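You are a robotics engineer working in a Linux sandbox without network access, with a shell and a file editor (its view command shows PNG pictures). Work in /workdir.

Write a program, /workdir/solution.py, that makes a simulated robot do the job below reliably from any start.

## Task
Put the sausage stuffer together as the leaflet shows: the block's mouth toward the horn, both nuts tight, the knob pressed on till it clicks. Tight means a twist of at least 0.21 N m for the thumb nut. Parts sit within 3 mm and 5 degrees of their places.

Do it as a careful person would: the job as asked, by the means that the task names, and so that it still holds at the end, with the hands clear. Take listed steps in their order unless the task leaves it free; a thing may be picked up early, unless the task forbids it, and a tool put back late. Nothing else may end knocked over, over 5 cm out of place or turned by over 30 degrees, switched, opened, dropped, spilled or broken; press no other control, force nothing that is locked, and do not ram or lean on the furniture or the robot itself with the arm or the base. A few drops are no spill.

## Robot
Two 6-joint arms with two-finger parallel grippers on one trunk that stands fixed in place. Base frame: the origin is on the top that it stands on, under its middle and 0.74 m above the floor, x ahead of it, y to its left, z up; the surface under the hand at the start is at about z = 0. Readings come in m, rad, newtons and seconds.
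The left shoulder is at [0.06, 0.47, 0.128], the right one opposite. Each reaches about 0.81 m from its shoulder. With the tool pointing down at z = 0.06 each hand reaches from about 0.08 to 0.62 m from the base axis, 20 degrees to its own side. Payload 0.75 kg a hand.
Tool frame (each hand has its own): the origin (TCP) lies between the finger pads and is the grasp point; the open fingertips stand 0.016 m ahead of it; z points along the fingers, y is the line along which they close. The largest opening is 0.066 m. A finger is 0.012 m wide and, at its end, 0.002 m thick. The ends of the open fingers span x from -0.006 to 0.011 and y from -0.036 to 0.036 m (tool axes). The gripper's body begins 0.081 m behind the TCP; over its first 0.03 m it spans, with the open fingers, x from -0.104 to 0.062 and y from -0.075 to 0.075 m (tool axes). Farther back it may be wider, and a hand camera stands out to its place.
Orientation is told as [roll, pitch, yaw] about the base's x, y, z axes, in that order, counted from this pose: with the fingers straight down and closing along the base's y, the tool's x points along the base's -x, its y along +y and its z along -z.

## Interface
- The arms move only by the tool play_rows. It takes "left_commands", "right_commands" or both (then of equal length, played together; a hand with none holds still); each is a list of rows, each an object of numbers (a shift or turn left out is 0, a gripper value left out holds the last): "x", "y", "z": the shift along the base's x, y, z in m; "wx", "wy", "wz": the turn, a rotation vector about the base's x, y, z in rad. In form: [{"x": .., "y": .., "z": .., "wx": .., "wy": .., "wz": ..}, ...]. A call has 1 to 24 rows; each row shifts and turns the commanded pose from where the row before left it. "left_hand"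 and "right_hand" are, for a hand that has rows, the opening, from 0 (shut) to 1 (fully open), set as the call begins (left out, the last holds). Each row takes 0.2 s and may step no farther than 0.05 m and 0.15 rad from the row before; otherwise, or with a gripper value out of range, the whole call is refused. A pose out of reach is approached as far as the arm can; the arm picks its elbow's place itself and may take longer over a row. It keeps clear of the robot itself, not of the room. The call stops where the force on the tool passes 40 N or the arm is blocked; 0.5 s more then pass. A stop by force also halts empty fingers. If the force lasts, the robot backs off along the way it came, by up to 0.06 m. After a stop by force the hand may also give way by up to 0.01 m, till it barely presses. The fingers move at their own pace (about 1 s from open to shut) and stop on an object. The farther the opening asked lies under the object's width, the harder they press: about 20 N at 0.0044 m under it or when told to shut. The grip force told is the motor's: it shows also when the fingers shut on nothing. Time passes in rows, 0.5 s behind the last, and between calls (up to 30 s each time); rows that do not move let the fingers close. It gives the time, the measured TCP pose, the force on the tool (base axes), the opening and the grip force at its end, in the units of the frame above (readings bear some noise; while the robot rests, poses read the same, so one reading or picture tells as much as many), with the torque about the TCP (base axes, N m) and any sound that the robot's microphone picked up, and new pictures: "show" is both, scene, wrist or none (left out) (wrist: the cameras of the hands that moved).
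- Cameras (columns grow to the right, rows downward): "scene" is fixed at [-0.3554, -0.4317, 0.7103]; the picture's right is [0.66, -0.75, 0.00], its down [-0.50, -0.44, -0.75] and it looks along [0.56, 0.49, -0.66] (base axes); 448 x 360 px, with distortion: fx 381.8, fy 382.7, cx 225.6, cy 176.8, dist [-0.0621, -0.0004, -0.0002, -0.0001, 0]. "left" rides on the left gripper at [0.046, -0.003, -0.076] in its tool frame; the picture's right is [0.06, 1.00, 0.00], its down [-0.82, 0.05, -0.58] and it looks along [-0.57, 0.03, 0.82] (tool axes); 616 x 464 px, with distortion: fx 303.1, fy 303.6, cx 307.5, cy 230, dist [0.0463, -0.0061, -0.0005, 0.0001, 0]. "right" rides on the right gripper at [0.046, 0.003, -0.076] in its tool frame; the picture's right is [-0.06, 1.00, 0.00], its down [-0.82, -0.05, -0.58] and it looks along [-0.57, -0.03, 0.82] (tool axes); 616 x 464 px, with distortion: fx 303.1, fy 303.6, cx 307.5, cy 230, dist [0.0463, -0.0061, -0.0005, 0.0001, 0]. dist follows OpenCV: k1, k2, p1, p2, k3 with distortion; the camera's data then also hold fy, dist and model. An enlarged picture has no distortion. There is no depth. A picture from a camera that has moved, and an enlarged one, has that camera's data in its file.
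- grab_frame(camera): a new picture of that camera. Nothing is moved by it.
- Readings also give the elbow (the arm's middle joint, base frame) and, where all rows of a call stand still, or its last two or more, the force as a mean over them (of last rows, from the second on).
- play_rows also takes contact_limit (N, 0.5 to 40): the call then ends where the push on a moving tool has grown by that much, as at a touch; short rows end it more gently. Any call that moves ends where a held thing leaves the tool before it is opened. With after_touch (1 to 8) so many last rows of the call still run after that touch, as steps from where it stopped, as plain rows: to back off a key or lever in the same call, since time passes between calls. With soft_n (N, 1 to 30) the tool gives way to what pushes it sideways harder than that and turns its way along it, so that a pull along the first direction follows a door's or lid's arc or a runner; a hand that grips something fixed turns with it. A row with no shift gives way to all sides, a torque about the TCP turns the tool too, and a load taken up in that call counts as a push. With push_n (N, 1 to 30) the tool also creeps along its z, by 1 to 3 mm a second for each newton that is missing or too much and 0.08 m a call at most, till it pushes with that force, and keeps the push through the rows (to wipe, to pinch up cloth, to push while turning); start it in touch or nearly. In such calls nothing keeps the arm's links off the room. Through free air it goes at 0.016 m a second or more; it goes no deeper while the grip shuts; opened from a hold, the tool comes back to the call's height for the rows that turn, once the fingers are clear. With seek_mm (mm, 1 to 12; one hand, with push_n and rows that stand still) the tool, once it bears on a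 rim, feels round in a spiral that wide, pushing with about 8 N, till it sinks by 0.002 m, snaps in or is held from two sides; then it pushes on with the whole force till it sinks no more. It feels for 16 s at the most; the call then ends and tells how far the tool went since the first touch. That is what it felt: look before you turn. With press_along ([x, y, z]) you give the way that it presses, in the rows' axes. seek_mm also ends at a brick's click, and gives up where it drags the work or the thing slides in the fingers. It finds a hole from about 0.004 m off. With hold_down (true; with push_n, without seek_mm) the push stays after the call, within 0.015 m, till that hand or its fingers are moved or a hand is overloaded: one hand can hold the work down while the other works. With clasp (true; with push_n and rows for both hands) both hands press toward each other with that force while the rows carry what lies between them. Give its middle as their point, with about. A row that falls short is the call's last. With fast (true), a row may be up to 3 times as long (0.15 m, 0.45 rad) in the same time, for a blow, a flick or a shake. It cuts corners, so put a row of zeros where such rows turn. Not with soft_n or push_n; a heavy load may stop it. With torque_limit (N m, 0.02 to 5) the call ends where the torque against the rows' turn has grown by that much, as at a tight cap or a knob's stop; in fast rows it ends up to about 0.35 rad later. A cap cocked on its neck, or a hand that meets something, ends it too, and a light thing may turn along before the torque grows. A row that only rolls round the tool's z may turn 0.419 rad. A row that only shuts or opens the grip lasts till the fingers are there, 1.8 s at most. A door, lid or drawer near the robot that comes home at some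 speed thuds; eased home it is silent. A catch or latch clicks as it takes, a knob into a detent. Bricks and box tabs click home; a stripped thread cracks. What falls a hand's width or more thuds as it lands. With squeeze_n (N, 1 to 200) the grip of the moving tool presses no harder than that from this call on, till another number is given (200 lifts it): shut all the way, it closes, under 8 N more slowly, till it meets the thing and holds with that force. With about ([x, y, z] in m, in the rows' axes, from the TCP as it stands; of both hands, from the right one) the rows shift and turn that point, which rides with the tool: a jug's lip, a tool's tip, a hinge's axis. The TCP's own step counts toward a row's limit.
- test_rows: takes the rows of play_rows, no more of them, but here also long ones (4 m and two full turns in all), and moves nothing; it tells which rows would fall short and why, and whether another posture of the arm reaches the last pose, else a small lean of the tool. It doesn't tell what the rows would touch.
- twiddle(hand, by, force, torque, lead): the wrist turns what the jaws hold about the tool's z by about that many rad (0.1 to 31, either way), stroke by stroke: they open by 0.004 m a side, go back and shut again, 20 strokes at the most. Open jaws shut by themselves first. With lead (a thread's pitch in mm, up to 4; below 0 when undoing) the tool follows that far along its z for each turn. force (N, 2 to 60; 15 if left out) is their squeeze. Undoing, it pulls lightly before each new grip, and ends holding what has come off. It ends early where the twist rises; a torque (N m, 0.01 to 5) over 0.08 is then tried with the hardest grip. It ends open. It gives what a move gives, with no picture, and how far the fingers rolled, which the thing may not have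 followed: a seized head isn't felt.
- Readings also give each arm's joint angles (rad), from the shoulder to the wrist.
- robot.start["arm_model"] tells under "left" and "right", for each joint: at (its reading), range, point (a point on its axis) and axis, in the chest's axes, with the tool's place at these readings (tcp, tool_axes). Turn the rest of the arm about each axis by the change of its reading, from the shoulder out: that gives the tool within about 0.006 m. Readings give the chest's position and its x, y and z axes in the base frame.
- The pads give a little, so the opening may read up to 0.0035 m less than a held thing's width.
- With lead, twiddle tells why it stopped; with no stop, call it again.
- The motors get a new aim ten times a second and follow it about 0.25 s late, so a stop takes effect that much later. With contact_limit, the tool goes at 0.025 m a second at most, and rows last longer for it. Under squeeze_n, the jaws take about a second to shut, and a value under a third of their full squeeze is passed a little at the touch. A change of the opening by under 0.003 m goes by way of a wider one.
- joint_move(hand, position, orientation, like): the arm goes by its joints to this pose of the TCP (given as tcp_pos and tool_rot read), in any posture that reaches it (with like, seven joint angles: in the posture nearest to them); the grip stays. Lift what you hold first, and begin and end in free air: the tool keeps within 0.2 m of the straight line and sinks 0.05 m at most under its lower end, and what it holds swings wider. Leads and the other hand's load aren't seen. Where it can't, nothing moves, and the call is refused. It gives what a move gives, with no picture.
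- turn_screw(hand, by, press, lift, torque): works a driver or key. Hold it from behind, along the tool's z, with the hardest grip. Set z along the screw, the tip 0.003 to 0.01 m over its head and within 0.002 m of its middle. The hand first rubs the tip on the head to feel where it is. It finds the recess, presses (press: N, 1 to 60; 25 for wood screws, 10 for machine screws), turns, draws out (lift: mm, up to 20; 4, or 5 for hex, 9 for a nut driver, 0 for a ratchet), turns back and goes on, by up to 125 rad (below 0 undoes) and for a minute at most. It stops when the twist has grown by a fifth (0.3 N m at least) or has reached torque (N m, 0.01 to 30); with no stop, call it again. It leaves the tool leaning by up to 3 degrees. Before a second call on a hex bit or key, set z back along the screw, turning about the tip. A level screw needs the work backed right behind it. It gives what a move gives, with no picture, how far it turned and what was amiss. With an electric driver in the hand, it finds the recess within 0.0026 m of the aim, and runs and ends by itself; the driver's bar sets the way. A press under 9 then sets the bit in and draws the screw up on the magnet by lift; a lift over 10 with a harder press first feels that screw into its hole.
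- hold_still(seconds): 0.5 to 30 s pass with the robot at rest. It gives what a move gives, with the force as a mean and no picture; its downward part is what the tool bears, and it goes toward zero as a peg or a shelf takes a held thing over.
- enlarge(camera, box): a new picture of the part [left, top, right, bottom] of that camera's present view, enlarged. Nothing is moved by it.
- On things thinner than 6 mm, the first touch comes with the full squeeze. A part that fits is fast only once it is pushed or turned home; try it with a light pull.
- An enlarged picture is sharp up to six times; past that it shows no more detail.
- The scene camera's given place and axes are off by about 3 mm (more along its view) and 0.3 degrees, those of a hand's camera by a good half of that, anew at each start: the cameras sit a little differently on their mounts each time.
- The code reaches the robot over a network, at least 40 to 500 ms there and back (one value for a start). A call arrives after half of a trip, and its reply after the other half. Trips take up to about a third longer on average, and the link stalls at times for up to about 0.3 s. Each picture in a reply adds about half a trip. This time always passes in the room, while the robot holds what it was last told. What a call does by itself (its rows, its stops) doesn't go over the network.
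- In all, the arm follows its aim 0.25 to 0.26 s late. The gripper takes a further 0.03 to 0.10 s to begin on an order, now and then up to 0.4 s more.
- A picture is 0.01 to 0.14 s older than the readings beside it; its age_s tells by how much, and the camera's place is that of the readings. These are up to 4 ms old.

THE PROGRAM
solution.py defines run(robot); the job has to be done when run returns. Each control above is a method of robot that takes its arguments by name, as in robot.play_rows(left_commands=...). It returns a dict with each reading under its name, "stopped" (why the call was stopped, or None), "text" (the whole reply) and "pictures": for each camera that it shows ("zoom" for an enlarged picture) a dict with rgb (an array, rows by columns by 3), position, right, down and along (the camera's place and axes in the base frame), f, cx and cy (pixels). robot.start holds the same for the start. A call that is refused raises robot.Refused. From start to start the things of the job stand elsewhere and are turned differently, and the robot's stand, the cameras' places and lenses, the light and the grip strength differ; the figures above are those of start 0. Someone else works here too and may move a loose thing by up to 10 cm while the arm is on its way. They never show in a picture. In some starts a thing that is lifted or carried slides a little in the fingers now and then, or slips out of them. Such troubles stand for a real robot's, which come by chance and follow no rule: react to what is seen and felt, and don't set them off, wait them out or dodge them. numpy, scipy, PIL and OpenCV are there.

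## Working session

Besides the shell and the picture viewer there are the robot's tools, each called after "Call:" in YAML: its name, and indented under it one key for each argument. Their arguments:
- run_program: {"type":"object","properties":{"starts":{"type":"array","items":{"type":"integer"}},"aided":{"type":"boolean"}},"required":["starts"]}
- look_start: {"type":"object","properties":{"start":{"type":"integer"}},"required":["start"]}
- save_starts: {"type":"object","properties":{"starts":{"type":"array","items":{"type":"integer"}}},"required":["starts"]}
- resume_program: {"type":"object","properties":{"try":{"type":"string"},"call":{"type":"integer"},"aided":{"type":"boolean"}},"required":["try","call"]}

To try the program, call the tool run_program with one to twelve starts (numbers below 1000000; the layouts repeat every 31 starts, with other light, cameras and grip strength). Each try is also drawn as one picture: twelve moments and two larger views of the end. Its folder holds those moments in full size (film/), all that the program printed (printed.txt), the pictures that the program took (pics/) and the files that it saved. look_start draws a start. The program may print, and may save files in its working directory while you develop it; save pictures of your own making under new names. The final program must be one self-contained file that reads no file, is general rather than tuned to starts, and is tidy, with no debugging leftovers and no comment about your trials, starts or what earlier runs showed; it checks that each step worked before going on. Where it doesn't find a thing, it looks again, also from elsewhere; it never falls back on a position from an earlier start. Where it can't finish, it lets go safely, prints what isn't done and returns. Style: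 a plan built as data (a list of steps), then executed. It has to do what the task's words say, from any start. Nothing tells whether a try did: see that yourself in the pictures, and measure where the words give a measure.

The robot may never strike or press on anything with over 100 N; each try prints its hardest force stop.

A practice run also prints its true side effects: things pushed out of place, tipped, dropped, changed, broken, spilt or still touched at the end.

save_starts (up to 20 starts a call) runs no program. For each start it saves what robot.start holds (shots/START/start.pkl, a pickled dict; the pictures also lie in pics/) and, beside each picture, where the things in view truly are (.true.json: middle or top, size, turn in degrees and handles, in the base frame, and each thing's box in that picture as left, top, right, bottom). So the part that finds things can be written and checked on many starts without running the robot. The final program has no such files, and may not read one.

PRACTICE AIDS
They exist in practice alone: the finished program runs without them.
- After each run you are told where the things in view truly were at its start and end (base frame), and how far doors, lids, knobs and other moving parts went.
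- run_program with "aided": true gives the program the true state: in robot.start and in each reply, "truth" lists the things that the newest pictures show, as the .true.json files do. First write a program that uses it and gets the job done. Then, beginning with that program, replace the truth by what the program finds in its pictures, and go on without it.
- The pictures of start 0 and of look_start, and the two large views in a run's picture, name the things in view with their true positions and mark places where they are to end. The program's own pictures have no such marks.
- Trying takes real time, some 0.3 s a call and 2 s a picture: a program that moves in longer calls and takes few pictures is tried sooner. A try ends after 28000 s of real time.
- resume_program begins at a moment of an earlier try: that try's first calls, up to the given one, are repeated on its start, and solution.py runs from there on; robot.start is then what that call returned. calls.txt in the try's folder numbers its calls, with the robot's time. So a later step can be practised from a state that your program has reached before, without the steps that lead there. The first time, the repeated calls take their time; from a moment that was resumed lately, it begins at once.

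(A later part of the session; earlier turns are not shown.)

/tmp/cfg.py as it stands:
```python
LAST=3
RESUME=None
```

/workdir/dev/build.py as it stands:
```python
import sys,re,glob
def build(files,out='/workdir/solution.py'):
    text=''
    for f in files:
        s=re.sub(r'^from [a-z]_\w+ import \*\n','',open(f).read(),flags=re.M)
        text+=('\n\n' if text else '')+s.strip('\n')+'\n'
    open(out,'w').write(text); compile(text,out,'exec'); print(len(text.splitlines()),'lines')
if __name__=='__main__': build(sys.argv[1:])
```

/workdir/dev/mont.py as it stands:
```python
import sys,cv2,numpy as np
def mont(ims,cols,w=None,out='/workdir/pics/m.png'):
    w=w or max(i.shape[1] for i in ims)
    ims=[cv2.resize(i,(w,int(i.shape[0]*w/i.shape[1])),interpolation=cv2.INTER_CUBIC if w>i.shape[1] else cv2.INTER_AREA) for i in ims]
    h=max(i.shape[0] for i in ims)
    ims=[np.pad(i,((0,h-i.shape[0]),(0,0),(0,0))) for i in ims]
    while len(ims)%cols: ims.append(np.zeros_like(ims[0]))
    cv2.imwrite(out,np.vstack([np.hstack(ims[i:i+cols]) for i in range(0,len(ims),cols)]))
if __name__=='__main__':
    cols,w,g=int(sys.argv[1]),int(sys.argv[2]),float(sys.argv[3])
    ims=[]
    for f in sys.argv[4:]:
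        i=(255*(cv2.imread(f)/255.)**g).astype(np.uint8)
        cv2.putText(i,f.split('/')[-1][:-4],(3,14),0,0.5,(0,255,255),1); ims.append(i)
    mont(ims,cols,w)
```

```bash
cd /workdir; cat src/k_job.py dev/harness.py dev/mk.py
```

```text
from j_cell import *
# ---------------------------------------------------------------------------------------------
# The plan
# ---------------------------------------------------------------------------------------------


class Mark(NamedTuple):
    """A place for a part's frame, as a point in the frame of another thing."""
    on: str
    point: tuple


class Step(NamedTuple):
    """A part goes down to its seat through gates: places where it must be true to enter."""
    action: str
    name: str
    hand: str
    seat: Mark
    gates: tuple = ()
    slides: tuple = (0,)


ROD = Mark('plunger', (0, 0, ROD_TOP))
BAR_HEIGHT = 169.5


def on_post(hand, z):
    return Mark('base', (POST if hand == 'right' else -POST, 0, z))


PLAN = [
    Step('fit', 'block', 'left', Mark('base', (0, 0, 16)), (Mark('base', (0, 0, 42)), Mark('base', (0, 0, 23)))),
    Step('fit', 'horn', 'right', Mark('base', (0, -24, 34)), (Mark('base', (0, -25, 63)), Mark('base', (0, -24, 51)))),
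    Step('fit', 'barrel', 'left', Mark('block', (0, 0, 33.7)), (Mark('block', (0, 0, 42)),)),
    Step('fit', 'plunger', 'left', Mark('barrel', (0, 0, 8)), (Mark('barrel', (0, 0, 100)),)),
    Step('fit', 'lid', 'left', Mark('barrel', (0, 0, 94)), (ROD, Mark('barrel', (0, 0, 100)))),
    Step('fit', 'sleeve 1', 'right', on_post('right', 109), (on_post('right', POST_TOP),), (0, 10, 20, 30, 40)),
    Step('fit', 'sleeve 2', 'right', on_post('left', 109), (on_post('left', POST_TOP),), (0, 10, 20, 30, 40)),
    Step('fit', 'bar', 'right', Mark('base', (0, 0, BAR_HEIGHT)), (ROD, Mark('base', (0, 0, POST_TOP)))),
    Step('fit', 'bush', 'right', Mark('bar', (0, 0, 1)), (ROD, Mark('bar', (0, 0, 12)))),
    Step('fit', 'nut 1', 'right', on_post('right', BAR_HEIGHT + 12), (on_post('right', POST_TOP),)),
    Step('fit', 'nut 2', 'right', on_post('left', BAR_HEIGHT + 12), (on_post('left', POST_TOP),)),
    Step('fit', 'knob', 'right', Mark('plunger', (0, 0, ROD_TOP - 15)), (ROD,)),
]

# ---------------------------------------------------------------------------------------------
# Doing it
# ---------------------------------------------------------------------------------------------


class Job(Cell):
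    HOVER = 12

    def __init__(self, robot):
        super().__init__(robot)
        self.watching, self.grasp = None, None

    def place(self, mark, spin=0.):
        """The pose of a part at a mark: upright, and turned by spin from the base's heading."""
        T = self.world.pose('base') @ turned(Z, spin)
        T[:3, 3] = apply(self.world.pose(mark.on), mark.point)
        return T

    def watch(self, hand):
        """Park a hand so that it sees the stuffer from another side than the scene camera does."""
        if self.watching != hand:
            target = apply(self.world.pose('base'), 150 * Z)
            scene = bearing(target - self.world.scene[:3, 3]) - self.outward(hand, target)
            side = self.world.chains[hand].side
            azimuth = min((-35, 35), key=lambda angle: abs(np.cos(side * angle * DEG - scene)))
            self.view(hand, target, 290, azimuth, 60, 0)
            self.watching = hand

    def confirm(self, hand, name, doubt):
        """Take a fresh look at a thing that may have shifted; tells whether it is still about there."""
        picture = self.shoot(hand)
        self.world.loosen(name, spread(doubt, .1, .1, doubt))
        self.world.observe([picture])
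        return picture.fits.get(name, Fit()).share > .5

    def take(self, step):
        world, arm, name = self.world, self.arms[step.hand], step.name
        grip = GRIPS[world.things[name].kind]
        seat = self.place(step.seat)
        height = self.place(step.gates[0])[2, 3] + self.HOVER - seat[2, 3]
        self.grasp = grasp = choose_grasp(world, step.hand, name, seat, height, step.slides)
        arm.travel(backed(world.pose(name) @ grasp.tool, 40), grip.opening)
        if not self.confirm(step.hand, name, 1.5):
            raise Trouble(f'the {name} is no longer where it was')
        arm.slide(world.pose(name) @ grasp.tool)
        if not self.confirm(step.hand, name, .5):
            raise Trouble(f'the {name} is no longer where it was')
        arm.settle(world.pose(name) @ grasp.tool, tolerance=.8, tries=3)
        T = world.pose(name)
        arm.grip(0)
        if not grip.width - 4.5 < arm.width < grip.width + 3:
            raise Trouble(f'the fingers missed the {name}')
        world.put(name, T, spread(.8, .5, 1, 1), step.hand)
        arm.slide(lifted(arm.pose, 24), 8)

    def inspect(self, hand, name, point, sigma, wide=False):
        """Measure a part, and what is around a point, with all three cameras."""
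        world = self.world
        pictures = [self.shoot(hand), self.shoot(OTHER[hand], point), self.shoot('scene', point)]
        for other, thing in world.things.items():
            if other == 'base' or thing.parent == 'base':
                world.loosen(other, spread(.3, .02, .02, .1))
        if wide:
            world.seek(pictures, name, sigma, world.pose(hand)[:3, 3] if world.held(hand) else self.middle(name))
        else:
            world.loosen(name, sigma)
        world.observe(pictures)
        fits = np.array([picture.fits.get(name, Fit()) for picture in pictures])
        return np.average(fits[:, 0], weights=np.minimum(fits[:, 1], 60) + 1e-6)

    def holding_at(self, hand, T):
        """The tool pose that brings what the hand holds to pose T."""
        return T @ inverse(self.world.pose(self.world.held(hand))) @ self.world.pose(hand)

    def hover(self, hand, T, tolerance=.6):
        arm = self.arms[hand]
        origin = apply(inverse(arm.pose), self.world.pose(self.world.held(hand))[:3, 3])
        arm.settle(self.holding_at(hand, T), origin, tolerance)

    def lower(self, hand, T, press=0., stride=9):
        """Lower the held part in short steps; gives how far above pose T it came to rest."""
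        def above():
            return self.world.pose(name)[2, 3] - T[2, 3]

        name = self.world.held(hand)
        while (height := above()) > 1.2 - press:
            self.arms[hand].nudge(self.holding_at(hand, lifted(T, max(height - stride, -press))), rows=2)
            if above() > height - .8:
                break
        return above()

    def enter(self, step, gate):
        """Pass a gate. Where the part lands on the rim, try the likeliest place not yet tried."""
        world, hand, name = self.world, step.hand, step.name
        offsets = np.array(list(itertools.product(np.arange(-5, 5.1, .5), np.arange(-5, 5.1, .5), [0])))
        belief = np.exp(-.5 * (norm(offsets) / 1.2) ** 2) + .03 * np.exp(-.5 * (norm(offsets) / 3.5) ** 2)
        for attempt in range(9):
            if attempt % 3 == 2:
                self.hover(hand, lifted(self.place(gate, self.grasp.spin), 6), 2)
                self.inspect(hand, name, self.place(gate)[:3, 3], spread(1, 1, 2, 1), wide=True)
            T = self.place(gate, self.grasp.spin)
            trial = pose(offsets[belief.argmax()]) @ T
            self.hover(hand, lifted(trial, 3))
            if self.lower(hand, lifted(trial, -5)) < 2:
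                return
            missed = (world.pose(name)[:3, 3] - T[:3, 3]) * [1, 1, 0]
            belief *= 1 - .8 * np.exp(-(norm(offsets - missed) / 1.5) ** 4)
        raise Trouble(f'the {name} does not go in')

    def fit(self, step):
        world, hand, name, arm = self.world, step.hand, step.name, self.arms[step.hand]
        grip = GRIPS[world.things[name].kind]
        self.watch(OTHER[hand])
        self.take(step)
        picture = self.shoot(hand)
        world.seek([picture], name, spread(1.5, 1.5, 3, 2), arm.pose[:3, 3])
        world.observe([picture])
        spin = self.grasp.spin
        arm.travel(self.holding_at(hand, lifted(self.place(step.gates[0], spin), self.HOVER)))
        if self.inspect(hand, name, self.place(step.gates[0])[:3, 3] + 15 * Z, spread(2, 3, 3, 2), wide=True) < .4:
            raise Trouble(f'the {name} is not seen in the fingers')
        for gate in step.gates:
            if gate != step.gates[0]:
                self.lower(hand, lifted(self.place(gate, spin), 4))
            self.enter(step, gate)
        seat = lifted(self.place(step.seat, spin), self.grasp.slide)
        left = self.lower(hand, seat, 0 if self.grasp.slide else 3)
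        if left > 2.5:
            raise Trouble(f'the {name} sticks {left:.0f} mm above its seat')
        arm.relax()
        world.put(name, lifted(world.pose(name), -self.grasp.slide), spread(.5, .5, .5, .5), 'base')
        arm.grip(grip.width + 12)
        arm.slide(backed(arm.pose, 35))
        share = self.inspect(hand, name, self.middle(name), spread(1, 1, 1, 1), wide=True)
        error = difference(world.pose(name), self.place(step.seat, spin))
        if share < .4 or norm(error[:3]) > 3:
            raise Trouble(f'the {name} is not in its place')
import pickle, base64, zlib, time, traceback, copy
np.set_printoptions(linewidth=200, suppress=True, formatter={'float': lambda v: '%.1f' % v})
D6 = np.array([1, 1, 1, 1 / DEG, 1 / DEG, 1 / DEG])
class Spy:
    def __init__(s, robot): s.r, s.start, s.Refused, s.n, s.t, s.truth = robot, robot.start, robot.Refused, 0, 0, None
    def __getattr__(s, name):
        def f(**k):
            s.n += 1; r = getattr(s.r, name)(**k); s.t = r.get('time', s.t); s.truth = r.get('truth') or s.truth
            if 'time' in r:
                odd = [l for l in r['text'].split('\n') if not l.startswith(('time', 'left_', 'right_', 'chest', 'stops so', 'left joints allow', 'right joints allow'))]
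                if odd or r['stopped']: print('      !', s.n, name, odd, r['stopped'] if str(r['stopped']) not in str(odd) else '')
            return r
        return f
def overlay(w, pic, gamma=.75):
    im = (255 * (pic.rgb[:, :, ::-1] / 255) ** gamma).astype(np.uint8).copy(); h = pic.camera
    seen = w.outline(pic, w.bodies() + w.fingers('left') + w.fingers('right'), w.screens(h) + w.bodies())
    for u in seen.pixel: cv2.circle(im, tuple(np.round(u * 16).astype(int)), 12, (0, 255, 0), -1, cv2.LINE_AA, 4)
    return im
def wrap_method(cls, name, after=None, before=None):
    if not hasattr(cls, name): return
    old = getattr(cls, name)
    def new(self, *a, **k):
        m = before(self, *a, **k) if before else None
        r = old(self, *a, **k)
        if after: after(self, r, m, *a, **k)
        return r
    setattr(cls, name, new)
def pack(p):
    d = {k: v for k, v in vars(p).items() if k not in ('rgb', 'fields', 'slope', 'fits')}; d['png'] = cv2.imencode('.png', p.rgb.astype(np.uint8))[1]; return d
def instrument(spy):
    def pre(w, pics, *a, **k):
        pickle.dump((w, [pack(p) for p in pics], a, k, spy.truth), open('look%04d%s.pkl' % (spy.n, 's' if a else ''), 'wb'))
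        return {n: w.pose(n) for n in list(w.things) + list(HANDS)}
    def post(w, r, m, pics, *a, **k):
        names = [n for n in w.things if any(n in p.fits for p in pics)]
        main = [n for n in names if w.things[n].parent or n == 'base' or any(p.fits.get(n, Fit(1)).share < .5 and p.fits[n].size > 15 for p in pics) or norm(difference(w.pose(n), m[n])[:3]) > .6]
        print('    look', spy.n, ''.join(p.camera[0] for p in pics), ' '.join('%s %s%s' % (n, ','.join('%d/%d' % (100 * p.fits[n].share, p.fits[n].size) if n in p.fits else '-' for p in pics), difference(w.pose(n), m[n]) * D6 if norm(difference(w.pose(n), m[n]) * D6) > .7 else '') for n in main))
        for p in pics: cv2.imwrite('ov%04d%s.jpg' % (spy.n, p.camera[0]), overlay(w, p))
    wrap_method(World, 'observe', post, pre)
    wrap_method(World, 'seek', lambda w, r, m, pics, name, *a: print('    seek', name, round(r, 2), difference(w.pose(name), m[name]) * D6), pre)
    wrap_method(Cell, 'identify', lambda c, r, m, p, name, T: r or print('    identify failed', name, T[:3, 3]), lambda c, p, name, T: pre(c.world, [p], name, T))
    wrap_method(Room, 'route', lambda s, r, m, *a: print('    route', s.hand, len(r[0]), 'gap', r[1].min().round(1), 'to', r[0][-1][:3, 3], 'cpu %.1f' % (time.process_time() - m)), lambda *a: time.process_time())
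    wrap_method(Arm, 'nudge', lambda s, r, m, T, learn=0, **k: print('      nudge' if learn else '      push ', spy.n, 'z %.1f' % s.pose[2, 3], 'err', difference(s.pose, T)[:3], 'F', np.array(s.reply[s.hand + '_contact_force']), 'w %.1f' % s.width))
    wrap_method(Arm, 'follow', lambda s, r, m, P, *a: print('      follow', spy.n, 'err', difference(s.pose, P[-1]) * D6, 'w %.1f' % s.width))
    wrap_method(Arm, 'grip', lambda s, r, m, o, **k: print('      grip', spy.n, o, s.width, s.reply[s.hand + '_grip_force']))
    wrap_method(Job, 'lower', lambda s, r, m, *a, **k: print('    lowered, left %.1f' % r))
    wrap_method(Job, 'take', lambda s, r, m, step, *a, **k: print('    grasp tilt %.0f' % (np.arcsin(s.grasp.tool[2, 0]) / DEG), s.grasp.tool[:3, 3], 'slide', s.grasp.slide))
def checkpoint(job, spy, i):
    state = {k: v for k, v in vars(job).items() if k not in ('robot', 'arms', 'lenses')}
    lenses = {c: {k: v for k, v in vars(p).items() if k not in ('rgb', 'fields', 'slope')} for c, p in job.lenses.items()}
    world = dict(vars(state.pop('world')))
    world['things'] = {n: {k: v for k, v in vars(t).items() if k != 'shape'} for n, t in world['things'].items()}
    world['chains'] = {h: vars(c) for h, c in world['chains'].items()}
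    state['grasp'] = state['grasp'] and tuple(state['grasp'])
    pickle.dump((i, spy.n, state, world, lenses, {h: a.aim for h, a in job.arms.items()}), open('cp%02d.pkl' % i, 'wb'))
    print('CHECKPOINT', i, 'call', spy.n, 't', spy.t, 'cpu %.0f' % time.process_time())
def blank(cls, d):
    o = cls.__new__(cls); o.__dict__.update(d); return o
def thaw(world):
    w = blank(World, world); w.chains = {h: blank(Chain, c) for h, c in w.chains.items()}
    w.things = {n: blank(Thing, dict(t, shape=SHAPES[t['kind']])) for n, t in w.things.items()}; return w
def freeze(w):
    d = dict(vars(w)); d['things'] = {n: {k: v for k, v in vars(t).items() if k != 'shape'} for n, t in w.things.items()}
    d['chains'] = {h: vars(c) for h, c in w.chains.items()}; return d
World.__reduce__ = lambda w: (dict, (freeze(w),))
def restore(spy, blob):
    i, n, state, world, lenses, aims = pickle.loads(zlib.decompress(base64.b85decode(blob)))
    job = blank(Job, state); job.robot = spy; job.world = thaw(world); spy.n = n
    job.grasp = job.grasp and Grasp(*job.grasp)
    job.lenses = {c: blank(Picture, d) for c, d in lenses.items()}
    job.arms = {h: Arm(spy, job.world, h) for h in HANDS}
    for h in HANDS: job.arms[h].aim = aims[h]
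    return job, i
def run(robot):
    spy = Spy(robot); instrument(spy); job = None
    try:
        if RESUME: job, first = restore(spy, RESUME)
        else:
            job, first = Job(spy), 0; job.survey(PLAN)
        for i, step in list(enumerate(PLAN))[first:LAST]:
            checkpoint(job, spy, i); print('STEP', i, step.action, step.name)
            job.perform(step) if hasattr(job, 'perform') else getattr(job, step.action)(step)
            print('  placed', step.name, (inverse(job.world.pose('base')) @ job.world.pose(step.name))[:3, 3])
        checkpoint(job, spy, min(LAST, len(PLAN)))
        if LAST > len(PLAN) and hasattr(job, 'finish'): job.finish()
        if 'extra' in globals(): extra(job)
    except Exception as e:
        print('FAILED', spy.n, repr(e)); isinstance(e, Trouble) or print(traceback.format_exc()[-900:])
    print('END t', spy.t, 'cpu %.0f' % time.process_time()); print(' ' * 2500)
"""mk.py LAST [run cp] [extra.py]"""
import sys,glob,base64,zlib,pickle
sys.path.insert(0,'/workdir/dev')
from build import build
a=sys.argv[1:]; ex=[x for x in a if x.endswith('.py')]; a=[x for x in a if x not in ex]
blob=None
if len(a)>1:
    raw=open(glob.glob(f'/workdir/runs/{a[1]}*')[0]+'/cp%02d.pkl'%int(a[2]),'rb').read(); blob=base64.b85encode(zlib.compress(raw)); print('resume at call',pickle.loads(raw)[1])
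open('/tmp/cfg.py','w').write(f'LAST={a[0]}\nRESUME={blob!r}\n')
build(sorted(glob.glob('/workdir/src/*.py'))+['/tmp/cfg.py','/workdir/dev/harness.py']+ex)
```

```bash
cd /workdir; cut -c1-220 runs/009_start0/printed.txt | grep -v "identify failed" | head -130; ls runs/009_start0 | head -80
```

```text
    route left 44 gap -1.7 to [159.5 134.1 273.2] cpu 0.5
      follow 2 err [-2.7 0.3 3.2 2.4 0.8 0.2] w 66.0
    look 3 l base 85/246[0.3 -0.9 -0.0 0.0 0.0 0.1]
    route left 22 gap 22.0 to [198.5 93.6 266.2] cpu 0.1
      follow 4 err [0.9 1.6 1.0 1.1 -0.7 0.0] w 66.0
    look 5 l base 85/289[0.4 -1.6 -0.0 -0.0 0.0 -0.0]
    route left 21 gap 22.0 to [198.9 148.8 271.6] cpu 0.0
      follow 6 err [0.7 1.3 0.8 1.8 0.0 0.7] w 66.0
    look 7 l base 84/292
    route left 13 gap 22.0 to [191.5 202.9 258.0] cpu 0.0
      follow 8 err [-0.3 -0.1 2.1 -0.1 -0.0 0.1] w 66.0
    look 9 l base 91/99
    look 10 l 
    look 11 l 
    look 12 l base 70/68
    look 13 l lid 79/302[-0.4 0.6 -0.0 -0.1 -0.1 0.0]
    route right 40 gap 22.0 to [164.4 -64.2 274.2] cpu 0.0
      follow 14 err [-0.1 1.0 -4.5 -1.9 0.8 -0.3] w 66.0
    look 15 r base 84/280
    route right 23 gap 22.0 to [202.7 -23.9 266.9] cpu 0.0
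      follow 16 err [-0.5 -3.3 3.9 -1.0 -0.9 -0.0] w 66.0
    look 17 r base 84/275[-1.1 -0.4 -0.0 -0.0 -0.0 -0.3]
    route right 22 gap 22.0 to [201.1 -82.6 271.7] cpu 0.0
      follow 18 err [0.3 0.2 -1.4 -1.9 -0.1 -0.7] w 66.0
    look 19 r base 85/289
    route right 16 gap 22.0 to [188.0 -167.1 258.8] cpu 0.0
      follow 20 err [-1.0 0.1 3.9 0.2 -0.0 0.2] w 66.0
    look 21 r base 75/106[-0.8 -0.2 0.0 -0.0 0.0 -0.2]
    look 28 r 
    look 29 r 
    look 30 r 
    look 31 r bush 93/146[0.3 -1.0 0.2 -0.0 -0.0 0.0]
    look 32 r nut 1 80/103[-0.1 0.7 -0.0 -0.0 -0.0 0.0]
    look 33 r 
    look 34 r knob 82/140[0.1 -1.5 -0.2 0.0 -0.0 0.0]
    route right 14 gap 22.0 to [163.1 -244.7 266.8] cpu 0.0
      follow 35 err [-0.2 -1.3 2.4 -0.2 -0.5 -0.3] w 66.0
    look 36 r 
    route right 48 gap 20.4 to [93.0 -290.1 254.1] cpu 0.0
      follow 44 err [-1.1 -1.0 3.7 -1.2 -0.2 0.1] w 66.0
    look 45 r base 77/212
    look 50 r horn 87/217[-0.0 -0.8 0.0 0.0 0.0 0.0]
    look 51 s base 88/370
CHECKPOINT 0 call 51 t 75.2 cpu 37
STEP 0 fit block
    route right 34 gap 22.0 to [269.0 -122.4 270.3] cpu 0.0
      follow 52 err [-0.8 -1.2 -8.4 -1.3 0.8 0.1] w 66.0
    route left 39 gap 10.8 to [76.8 180.4 62.1] cpu 0.1
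      follow 53 err [-0.9 1.9 0.1 0.4 1.1 0.6] w 62.9
    look 54 l block 94/178[-2.5 -0.9 -0.3 -0.0 -0.0 -0.2] plunger 49/61 lid 11/30
      follow 55 err [1.1 1.4 -2.3 0.8 0.5 0.2] w 62.9
    look 56 l plunger 46/16 lid 11/28
      nudge 57 z 35.0 err [-0.4 -0.8 1.5] F [-0.4 -6.2 -5.7] w 62.9
      nudge 58 z 34.6 err [0.8 0.1 1.2] F [-0.5 -4.4 1.1] w 62.9
      grip 59 0 45.199999999999996 20.3
      follow 60 err [0.2 0.1 -0.5 -0.1 -0.1 0.2] w 45.2
    grasp tilt 45 [-0.0 -9.2 23.9] slide 0
    seek block 0.83 [0.7 -0.8 0.3 -1.0 1.0 -0.2]
    look 61 l block 88/169[0.2 0.3 0.0 0.7 -0.1 0.3] lid 19/53
    route left 38 gap 5.3 to [207.4 36.3 78.8] cpu 0.8
      follow 62 err [-3.1 -0.1 -1.3 1.5 1.7 0.0] w 45.2
    seek block 0.81 [1.5 0.1 -0.4 -0.3 -1.4 -0.7]
    look 65 lrs base 95/255,84/444,91/336 block 92/168,93/156,97/61[-0.5 -0.4 0.1 -0.2 0.9 0.6]
      nudge 66 z 69.7 err [-0.9 0.7 -0.5] F [-0.9 -1.6 2.8] w 45.2
      nudge 67 z 70.1 err [0.4 -1.0 -0.1] F [0.5 9.2 0.1] w 45.2
      nudge 68 z 70.5 err [-0.4 -1.2 0.3] F [0.1 -2.8 -1.0] w 45.2
      nudge 69 z 70.1 err [0.2 -0.7 -0.1] F [0.2 -6.5 -1.9] w 45.2
      push  70 z 63.7 err [0.4 1.9 1.6] F [0.3 -2.2 4.6] w 45.2
      push  71 z 63.2 err [-0.0 0.6 1.0] F [0.6 9.8 1.3] w 45.2
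    lowered, left 1.1
      push  72 z 55.2 err [-0.0 1.3 1.0] F [-0.2 -1.2 4.0] w 45.2
      push  73 z 53.4 err [1.3 1.1 1.2] F [-0.2 7.0 2.6] w 45.2
      push  74 z 53.3 err [0.2 0.6 1.1] F [1.1 8.8 1.3] w 45.2
    lowered, left 1.1
      nudge 75 z 51.2 err [0.3 1.0 0.1] F [0.0 7.6 1.6] w 45.2
      nudge 76 z 51.2 err [0.3 0.9 0.1] F [0.0 7.4 1.0] w 45.2
      nudge 77 z 50.6 err [-0.4 -0.8 -0.6] F [-1.1 -0.6 0.6] w 45.2
      nudge 78 z 50.6 err [-0.4 -0.8 -0.6] F [-0.4 -2.8 -2.0] w 45.2
      nudge 79 z 51.5 err [0.8 1.6 0.3] F [0.8 4.2 -1.4] w 45.2
      push  80 z 46.8 err [0.1 0.7 3.7] F [0.2 -2.6 5.7] w 45.2
      push  81 z 45.6 err [0.0 -0.4 2.5] F [0.4 8.2 1.8] w 45.2
      push  82 z 44.8 err [-0.4 -0.5 1.7] F [-1.2 7.2 2.1] w 45.2
      push  83 z 44.5 err [-0.4 -0.4 1.4] F [-0.7 3.8 2.9] w 45.2
    lowered, left 1.4
      push  84 z 41.4 err [0.2 -0.4 3.2] F [-0.7 -2.6 4.5] w 45.2
      push  85 z 41.1 err [0.3 -0.5 3.0] F [0.0 8.1 2.8] w 45.2
    lowered, left 0.0
      grip 87 58 58.2 0.2
      follow 88 err [1.1 -1.0 -0.7 0.2 -0.1 0.0] w 58.2
    seek block 0.89 [-0.7 1.8 0.1 1.2 0.0 0.3]
    look 91 lrs base 85/394,83/470,93/398 block 99/175,78/173,64/73
  placed block [-0.6 -0.2 15.7]
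CHECKPOINT 1 call 91 t 125.9 cpu 42
STEP 1 fit horn
    route left 53 gap 10.2 to [81.5 131.7 269.9] cpu 0.2
      follow 93 err [-0.7 -3.2 2.0 1.6 0.5 1.3] w 66.0
    route right 38 gap 22.0 to [72.8 -233.3 76.0] cpu 0.0
      follow 94 err [-2.0 -4.5 1.7 0.1 -0.5 0.0] w 35.9
    look 95 r base 82/30 nut 1 45/45
      follow 96 err [1.1 -0.3 0.6 -0.1 -0.3 0.1] w 35.9
    look 97 r base 69/6
      grip 98 0 16.400000000000002 19.8
      follow 99 err [1.2 1.0 0.4 -0.3 0.2 0.2] w 16.4
    grasp tilt 0 [0.0 -30.0 9.0] slide 0
    seek horn 0.79 [1.6 -0.2 0.8 3.8 0.5 -0.3]
    look 100 r nut 1 32/20 horn 79/94
    route right 46 gap 11.7 to [162.1 47.0 85.1] cpu 0.8
      follow 101 err [-0.8 3.0 -6.9 -1.7 -0.5 -0.0] w 16.4
    seek horn 0.76 [-0.2 -0.3 -0.2 0.7 2.8 -0.4]
    look 104 rls base 91/79,89/124,92/292 block 99/33,57/54,73/99 horn 94/95,85/19,75/104
      nudge 105 z 66.6 err [-1.6 -0.6 -8.8] F [4.6 20.9 -1.5] w 16.4
      nudge 106 z 70.6 err [-0.6 -1.1 -4.8] F [3.3 21.3 -2.3] w 16.4
      nudge 107 z 73.5 err [0.6 -0.5 -1.9] F [1.5 10.5 -3.9] w 16.4
      nudge 108 z 76.6 err [0.2 0.8 1.1] F [2.7 18.1 -0.9] w 16.4
      push  109 z 68.0 err [-0.3 -1.0 0.3] F [1.9 9.4 1.1] w 16.4
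    lowered, left 0.5
      push  110 z 67.6 err [0.1 -1.2 3.1] F [0.6 2.0 -0.2] w 16.4
    lowered, left 3.1
      nudge 111 z 67.6 err [0.1 -1.2 4.1] F [-0.3 -0.4 0.2] w 16.4
      nudge 112 z 67.6 err [0.2 -0.9 4.1] F [-1.8 -9.9 0.1] w 16.4
      nudge 113 z 65.1 err [0.2 0.7 1.7] F [-2.1 -12.7 -1.0] w 16.4
      nudge 114 z 63.2 err [-0.1 0.2 -0.2] F [2.1 9.7 3.4] w 16.4
      push  115 z 57.6 err [0.0 -0.0 2.1] F [0.7 1.9 3.9] w 16.4
      push  116 z 56.3 err [0.1 -0.4 0.9] F [-2.4 -16.3 -1.5] w 16.4
    lowered, left 0.9
      push  117 z 49.2 err [0.5 -0.4 1.8] F [-0.1 1.7 3.0] w 16.4
      push  118 z 44.8 err [0.8 0.6 4.3] F [-0.7 -2.5 4.0] w 16.4
      push  119 z 44.0 err [0.8 0.7 3.5] F [-0.9 -9.0 2.2] w 16.4
    lowered, left 0.5
      grip 121 29 29.4 0.0
calls.txt
cp00.pkl
cp01.pkl
cp02.pkl
film
film.png
look0003.pkl
look0005.pkl
look0007.pkl
look0009.pkl
look0010.pkl
look0010s.pkl
look0011.pkl
look0011s.pkl
look0012.pkl
look0012s.pkl
look0013.pkl
look0013s.pkl
look0015.pkl
look0017.pkl
look0019.pkl
look0021.pkl
look0022s.pkl
look0023s.pkl
look0024s.pkl
look0025s.pkl
look0026s.pkl
look0027s.pkl
look0028.pkl
look0028s.pkl
look0029.pkl
look0029s.pkl
look0030.pkl
look0030s.pkl
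look0031.pkl
look0031s.pkl
look0032.pkl
look0032s.pkl
look0033.pkl
look0033s.pkl
look0034.pkl
look0034s.pkl
look0036.pkl
look0037s.pkl
look0038s.pkl
look0039s.pkl
look0040s.pkl
look0041s.pkl
look0042s.pkl
look0045.pkl
look0046s.pkl
look0047s.pkl
look0048s.pkl
look0049s.pkl
look0050.pkl
look0050s.pkl
look0051.pkl
look0054.pkl
look0056.pkl
look0061.pkl
look0061s.pkl
look0065.pkl
look0065s.pkl
look0091.pkl
look0091s.pkl
look0095.pkl
look0097.pkl
look0100.pkl
look0100s.pkl
look0104.pkl
look0104s.pkl
look0125.pkl
look0125s.pkl
look0129.pkl
ov0003l.jpg
ov0005l.jpg
ov0007l.jpg
ov0009l.jpg
ov0010l.jpg
ov0011l.jpg
```

```bash
cd /workdir; rm -f pics/m.png; python3 dev/mont.py 2 616 1 runs/009_start0/ov0129l.jpg runs/009_start0/ov0054l.jpg
```

```text
(no output)
```

View /workdir/pics/m.png

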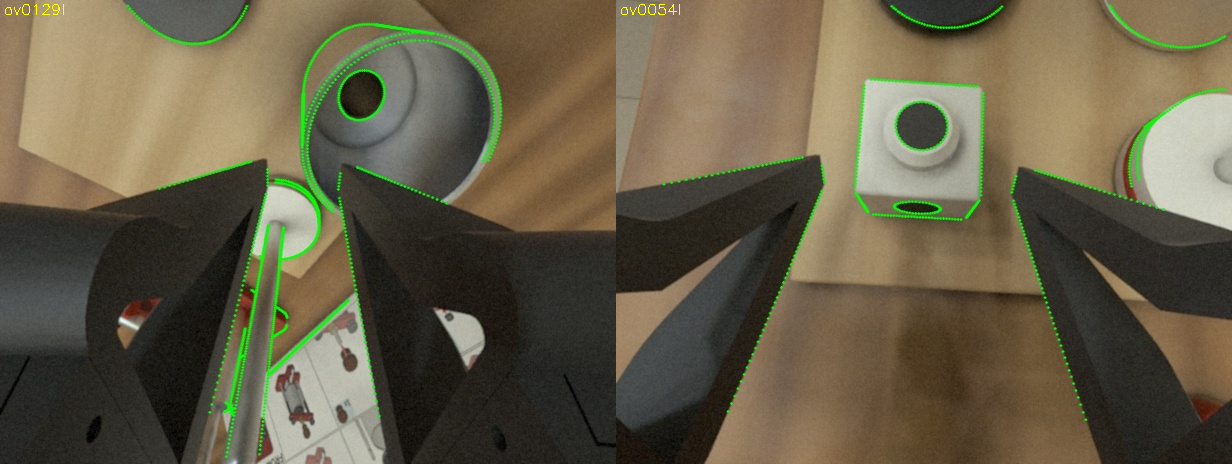

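```bash
cd /workdir; cat dev/truth.py dev/viz.py dev/dry.py dev/build.py; sed -n 130,160p runs/009_start0/printed.txt | cut -c1-200; grep -v identify runs/009_start0/printed.txt | tail -22 | cut -c1-200
```

```text
from a_geometry import *
NAMES={'stuffer base':'base','outlet block':'block','stuffing horn':'horn','stuffer barrel':'barrel','plunger':'plunger','barrel lid':'lid','spacer sleeve':'sleeve','cross bar':'bar','guide bush':'bush','thumb nut':'nut','palm knob':'knob','sausage stuffer leaflet':'leaflet'}
def truth_things(tr):
    out={}
    for o in tr:
        k=NAMES.get(o['name'])
        if not k: continue
        c=np.array(o['centre'])*1000; c[2]=o['foot_top_z'][0]*1000
        T=pose(c,Z*o['yaw']*DEG)
        if k=='base': T=T@pose((0,18.5,0))
        if k=='horn': T=T@pose((0,42.5,13))
        if k=='leaflet': T=T@pose((0,-96.5,0))
        if k in('nut','sleeve'): k+=' 2' if k+' 1' in out else ' 1'
        out[k]=T
    return out
import sys; sys.path[:0]=['/workdir/src','/workdir/dev']
from g_search import *
import mont
def overlay(w,pic,names=None,z=1,gamma=.7):
    im=cv2.resize((255*(pic.rgb[:,:,::-1]/255)**gamma).astype(np.uint8),None,fx=z,fy=z,interpolation=cv2.INTER_CUBIC)
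    h=pic.camera
    seen=w.outline(pic,w.bodies(names)+(w.fingers(h) if h in HANDS else []),w.screens(h)+w.bodies())
    for u in seen.pixel: cv2.circle(im,tuple(np.round(((u+.5)*z-.5)*16).astype(int)),12,(0,255,0),-1,cv2.LINE_AA,4)
    return im
import sys; sys.path[:0]=['/workdir/src','/workdir/dev']
from k_job import *
from truth import truth_things
import pickle,json,time
np.set_printoptions(linewidth=200,suppress=True,precision=1)
class Fake:
    def __init__(s,start): s.start=start; s.rows=0
def play(self,aims,learn=0,opening=None,**k):
    self.robot.rows+=len(aims); self.aim=self.world.q[self.hand]=aims[-1]
    if opening is not None: self.world.width[self.hand]=opening
    return True
Arm.play=play; Arm.SLACK=np.zeros(6)
old=Room.route; gaps=[]
def route(s,*a): r=old(s,*a); gaps.append('%d/%.0f'%(len(r[0]),r[1].min())); return r
Room.route=route
V='-v' in sys.argv
for s in map(int,[a for a in sys.argv[1:] if a!='-v']):
    d=pickle.load(open(f'/workdir/shots/{s}/start.pkl','rb')); job=Job(Fake(d)); w=job.world
    T=truth_things(json.load(open(f'/workdir/shots/{s}/pics/000_scene.true.json'))['things'])
    print('START',s,T['base'][:3,3],round(bearing(T['base'][:3,0])/DEG),len(T))
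    if len(T)<14: continue
    for k in('base','leaflet'): w.put(k,T[k],np.zeros(6))
    t=time.time()
    try:
        for h in HANDS:
            for v in ((0, 25, -100), (0, 20, 0), (0, 25, 100)): job.view(h,apply(T['base'],40*Z),320,*v); V and print(h,w.q[h],w.pose(h)[:3,3])
            for v in ((170, 25, -100), (90, 5, -130), (0, 20, -100)): job.view(h,np.r_[(T['base'][:2,3]+w.chains[h].shoulder[:2])/2,30],300,*v); V and print(h,w.q[h],w.pose(h)[:3,3])
    except Trouble as e: print('  TROUBLE',e)
    V and print(gaps,job.robot.rows,time.time()-t)
    for k in T: w.put(k,T[k],np.zeros(6))
    w.floor=10; line=''
    for step in PLAN:
        if step.action!='fit': continue
        gaps.clear(); t=time.time(); job.robot.rows=0; arm=job.arms[step.hand]; name=step.name; grip=GRIPS[name.split()[0]]
        try:
            job.watch(OTHER[step.hand]); seat=job.place(step.seat); height=job.place(step.gates[0])[2,3]+12-seat[2,3]
            g=choose_grasp(w,step.hand,name,seat,height,step.slides); tg=time.time()-t
            arm.travel(backed(w.pose(name)@g.tool,40),grip.opening); arm.slide(w.pose(name)@g.tool); q0=arm.q
            c0=Room(w,step.hand).gaps(arm.pose[None],30).min()
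            arm.grip(grip.width); w.put(name,w.pose(name),np.zeros(6),step.hand); arm.slide(lifted(arm.pose,24))
            arm.travel(job.holding_at(step.hand,lifted(job.place(step.gates[0],g.spin),12))); q1=arm.q
            arm.slide(job.holding_at(step.hand,lifted(job.place(step.seat,g.spin),g.slide)))
            w.put(name,job.place(step.seat,g.spin),np.zeros(6),'base'); arm.grip(grip.width+12)
            c1=Room(w,step.hand,ignore=[name]).gaps(arm.pose[None],30).min(); arm.slide(backed(arm.pose,35))
            tilt=round(np.arcsin(g.tool[2,0])/DEG)
            if V: print('%-9s'%name,'tilt',tilt,'slide',g.slide,'gap %.1f %.1f'%(c0,c1),q0[3:],q1[2:],gaps,job.robot.rows,'cpu %.1f %.1f'%(tg,time.time()-t))
            line+=f'{name[:3]} {tilt}/{g.slide}/{c1:.0f} '
        except Trouble as e:
            print('  TROUBLE',name,e); w.put(name,job.place(step.seat),np.zeros(6),'base')
    V or print('   ',line)
import sys,re,glob
def build(files,out='/workdir/solution.py'):
    text=''
    for f in files:
        s=re.sub(r'^from [a-z]_\w+ import \*\n','',open(f).read(),flags=re.M)
        text+=('\n\n' if text else '')+s.strip('\n')+'\n'
    open(out,'w').write(text); compile(text,out,'exec'); print(len(text.splitlines()),'lines')
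if __name__=='__main__': build(sys.argv[1:])
      nudge 108 z 76.6 err [0.2 0.8 1.1] F [2.7 18.1 -0.9] w 16.4
      push  109 z 68.0 err [-0.3 -1.0 0.3] F [1.9 9.4 1.1] w 16.4
    lowered, left 0.5
      push  110 z 67.6 err [0.1 -1.2 3.1] F [0.6 2.0 -0.2] w 16.4
    lowered, left 3.1
      nudge 111 z 67.6 err [0.1 -1.2 4.1] F [-0.3 -0.4 0.2] w 16.4
      nudge 112 z 67.6 err [0.2 -0.9 4.1] F [-1.8 -9.9 0.1] w 16.4
      nudge 113 z 65.1 err [0.2 0.7 1.7] F [-2.1 -12.7 -1.0] w 16.4
      nudge 114 z 63.2 err [-0.1 0.2 -0.2] F [2.1 9.7 3.4] w 16.4
      push  115 z 57.6 err [0.0 -0.0 2.1] F [0.7 1.9 3.9] w 16.4
      push  116 z 56.3 err [0.1 -0.4 0.9] F [-2.4 -16.3 -1.5] w 16.4
    lowered, left 0.9
      push  117 z 49.2 err [0.5 -0.4 1.8] F [-0.1 1.7 3.0] w 16.4
      push  118 z 44.8 err [0.8 0.6 4.3] F [-0.7 -2.5 4.0] w 16.4
      push  119 z 44.0 err [0.8 0.7 3.5] F [-0.9 -9.0 2.2] w 16.4
    lowered, left 0.5
      grip 121 29 29.4 0.0
      follow 122 err [-0.7 -2.5 -6.6 -0.6 0.1 0.0] w 29.4
    seek horn 0.81 [-0.2 -0.4 -0.2 -0.0 -0.1 -0.1]
    look 125 rls base 91/113,82/120,93/204 block 98/76,58/55,46/46 horn 79/131,79/6,79/97
  placed horn [-0.6 -23.4 34.3]
CHECKPOINT 2 call 125 t 166.3 cpu 47
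STEP 2 fit barrel
    route right 65 gap 15.2 to [269.0 -122.7 270.5] cpu 0.2
      follow 127 err [1.4 2.9 8.6 -1.6 2.1 1.4] w 66.0
    route left 35 gap 22.0 to [172.3 306.8 149.4] cpu 0.0
      follow 128 err [1.1 -1.4 2.9 0.3 0.0 0.3] w 23.9
    look 129 l base 57/34 barrel 36/298 plunger 46/167 lid 45/37
FAILED 129 Trouble('the barrel is no longer where it was')
END t 177.2 cpu 48
                                                                                                                                                                                                        
      push  115 z 57.6 err [0.0 -0.0 2.1] F [0.7 1.9 3.9] w 16.4
      push  116 z 56.3 err [0.1 -0.4 0.9] F [-2.4 -16.3 -1.5] w 16.4
    lowered, left 0.9
      push  117 z 49.2 err [0.5 -0.4 1.8] F [-0.1 1.7 3.0] w 16.4
      push  118 z 44.8 err [0.8 0.6 4.3] F [-0.7 -2.5 4.0] w 16.4
      push  119 z 44.0 err [0.8 0.7 3.5] F [-0.9 -9.0 2.2] w 16.4
    lowered, left 0.5
      grip 121 29 29.4 0.0
      follow 122 err [-0.7 -2.5 -6.6 -0.6 0.1 0.0] w 29.4
    seek horn 0.81 [-0.2 -0.4 -0.2 -0.0 -0.1 -0.1]
    look 125 rls base 91/113,82/120,93/204 block 98/76,58/55,46/46 horn 79/131,79/6,79/97
  placed horn [-0.6 -23.4 34.3]
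CHECKPOINT 2 call 125 t 166.3 cpu 47
STEP 2 fit barrel
    route right 65 gap 15.2 to [269.0 -122.7 270.5] cpu 0.2
      follow 127 err [1.4 2.9 8.6 -1.6 2.1 1.4] w 66.0
    route left 35 gap 22.0 to [172.3 306.8 149.4] cpu 0.0
      follow 128 err [1.1 -1.4 2.9 0.3 0.0 0.3] w 23.9
    look 129 l base 57/34 barrel 36/298 plunger 46/167 lid 45/37
FAILED 129 Trouble('the barrel is no longer where it was')
END t 177.2 cpu 48
                                                                                                                                                                                                        
```

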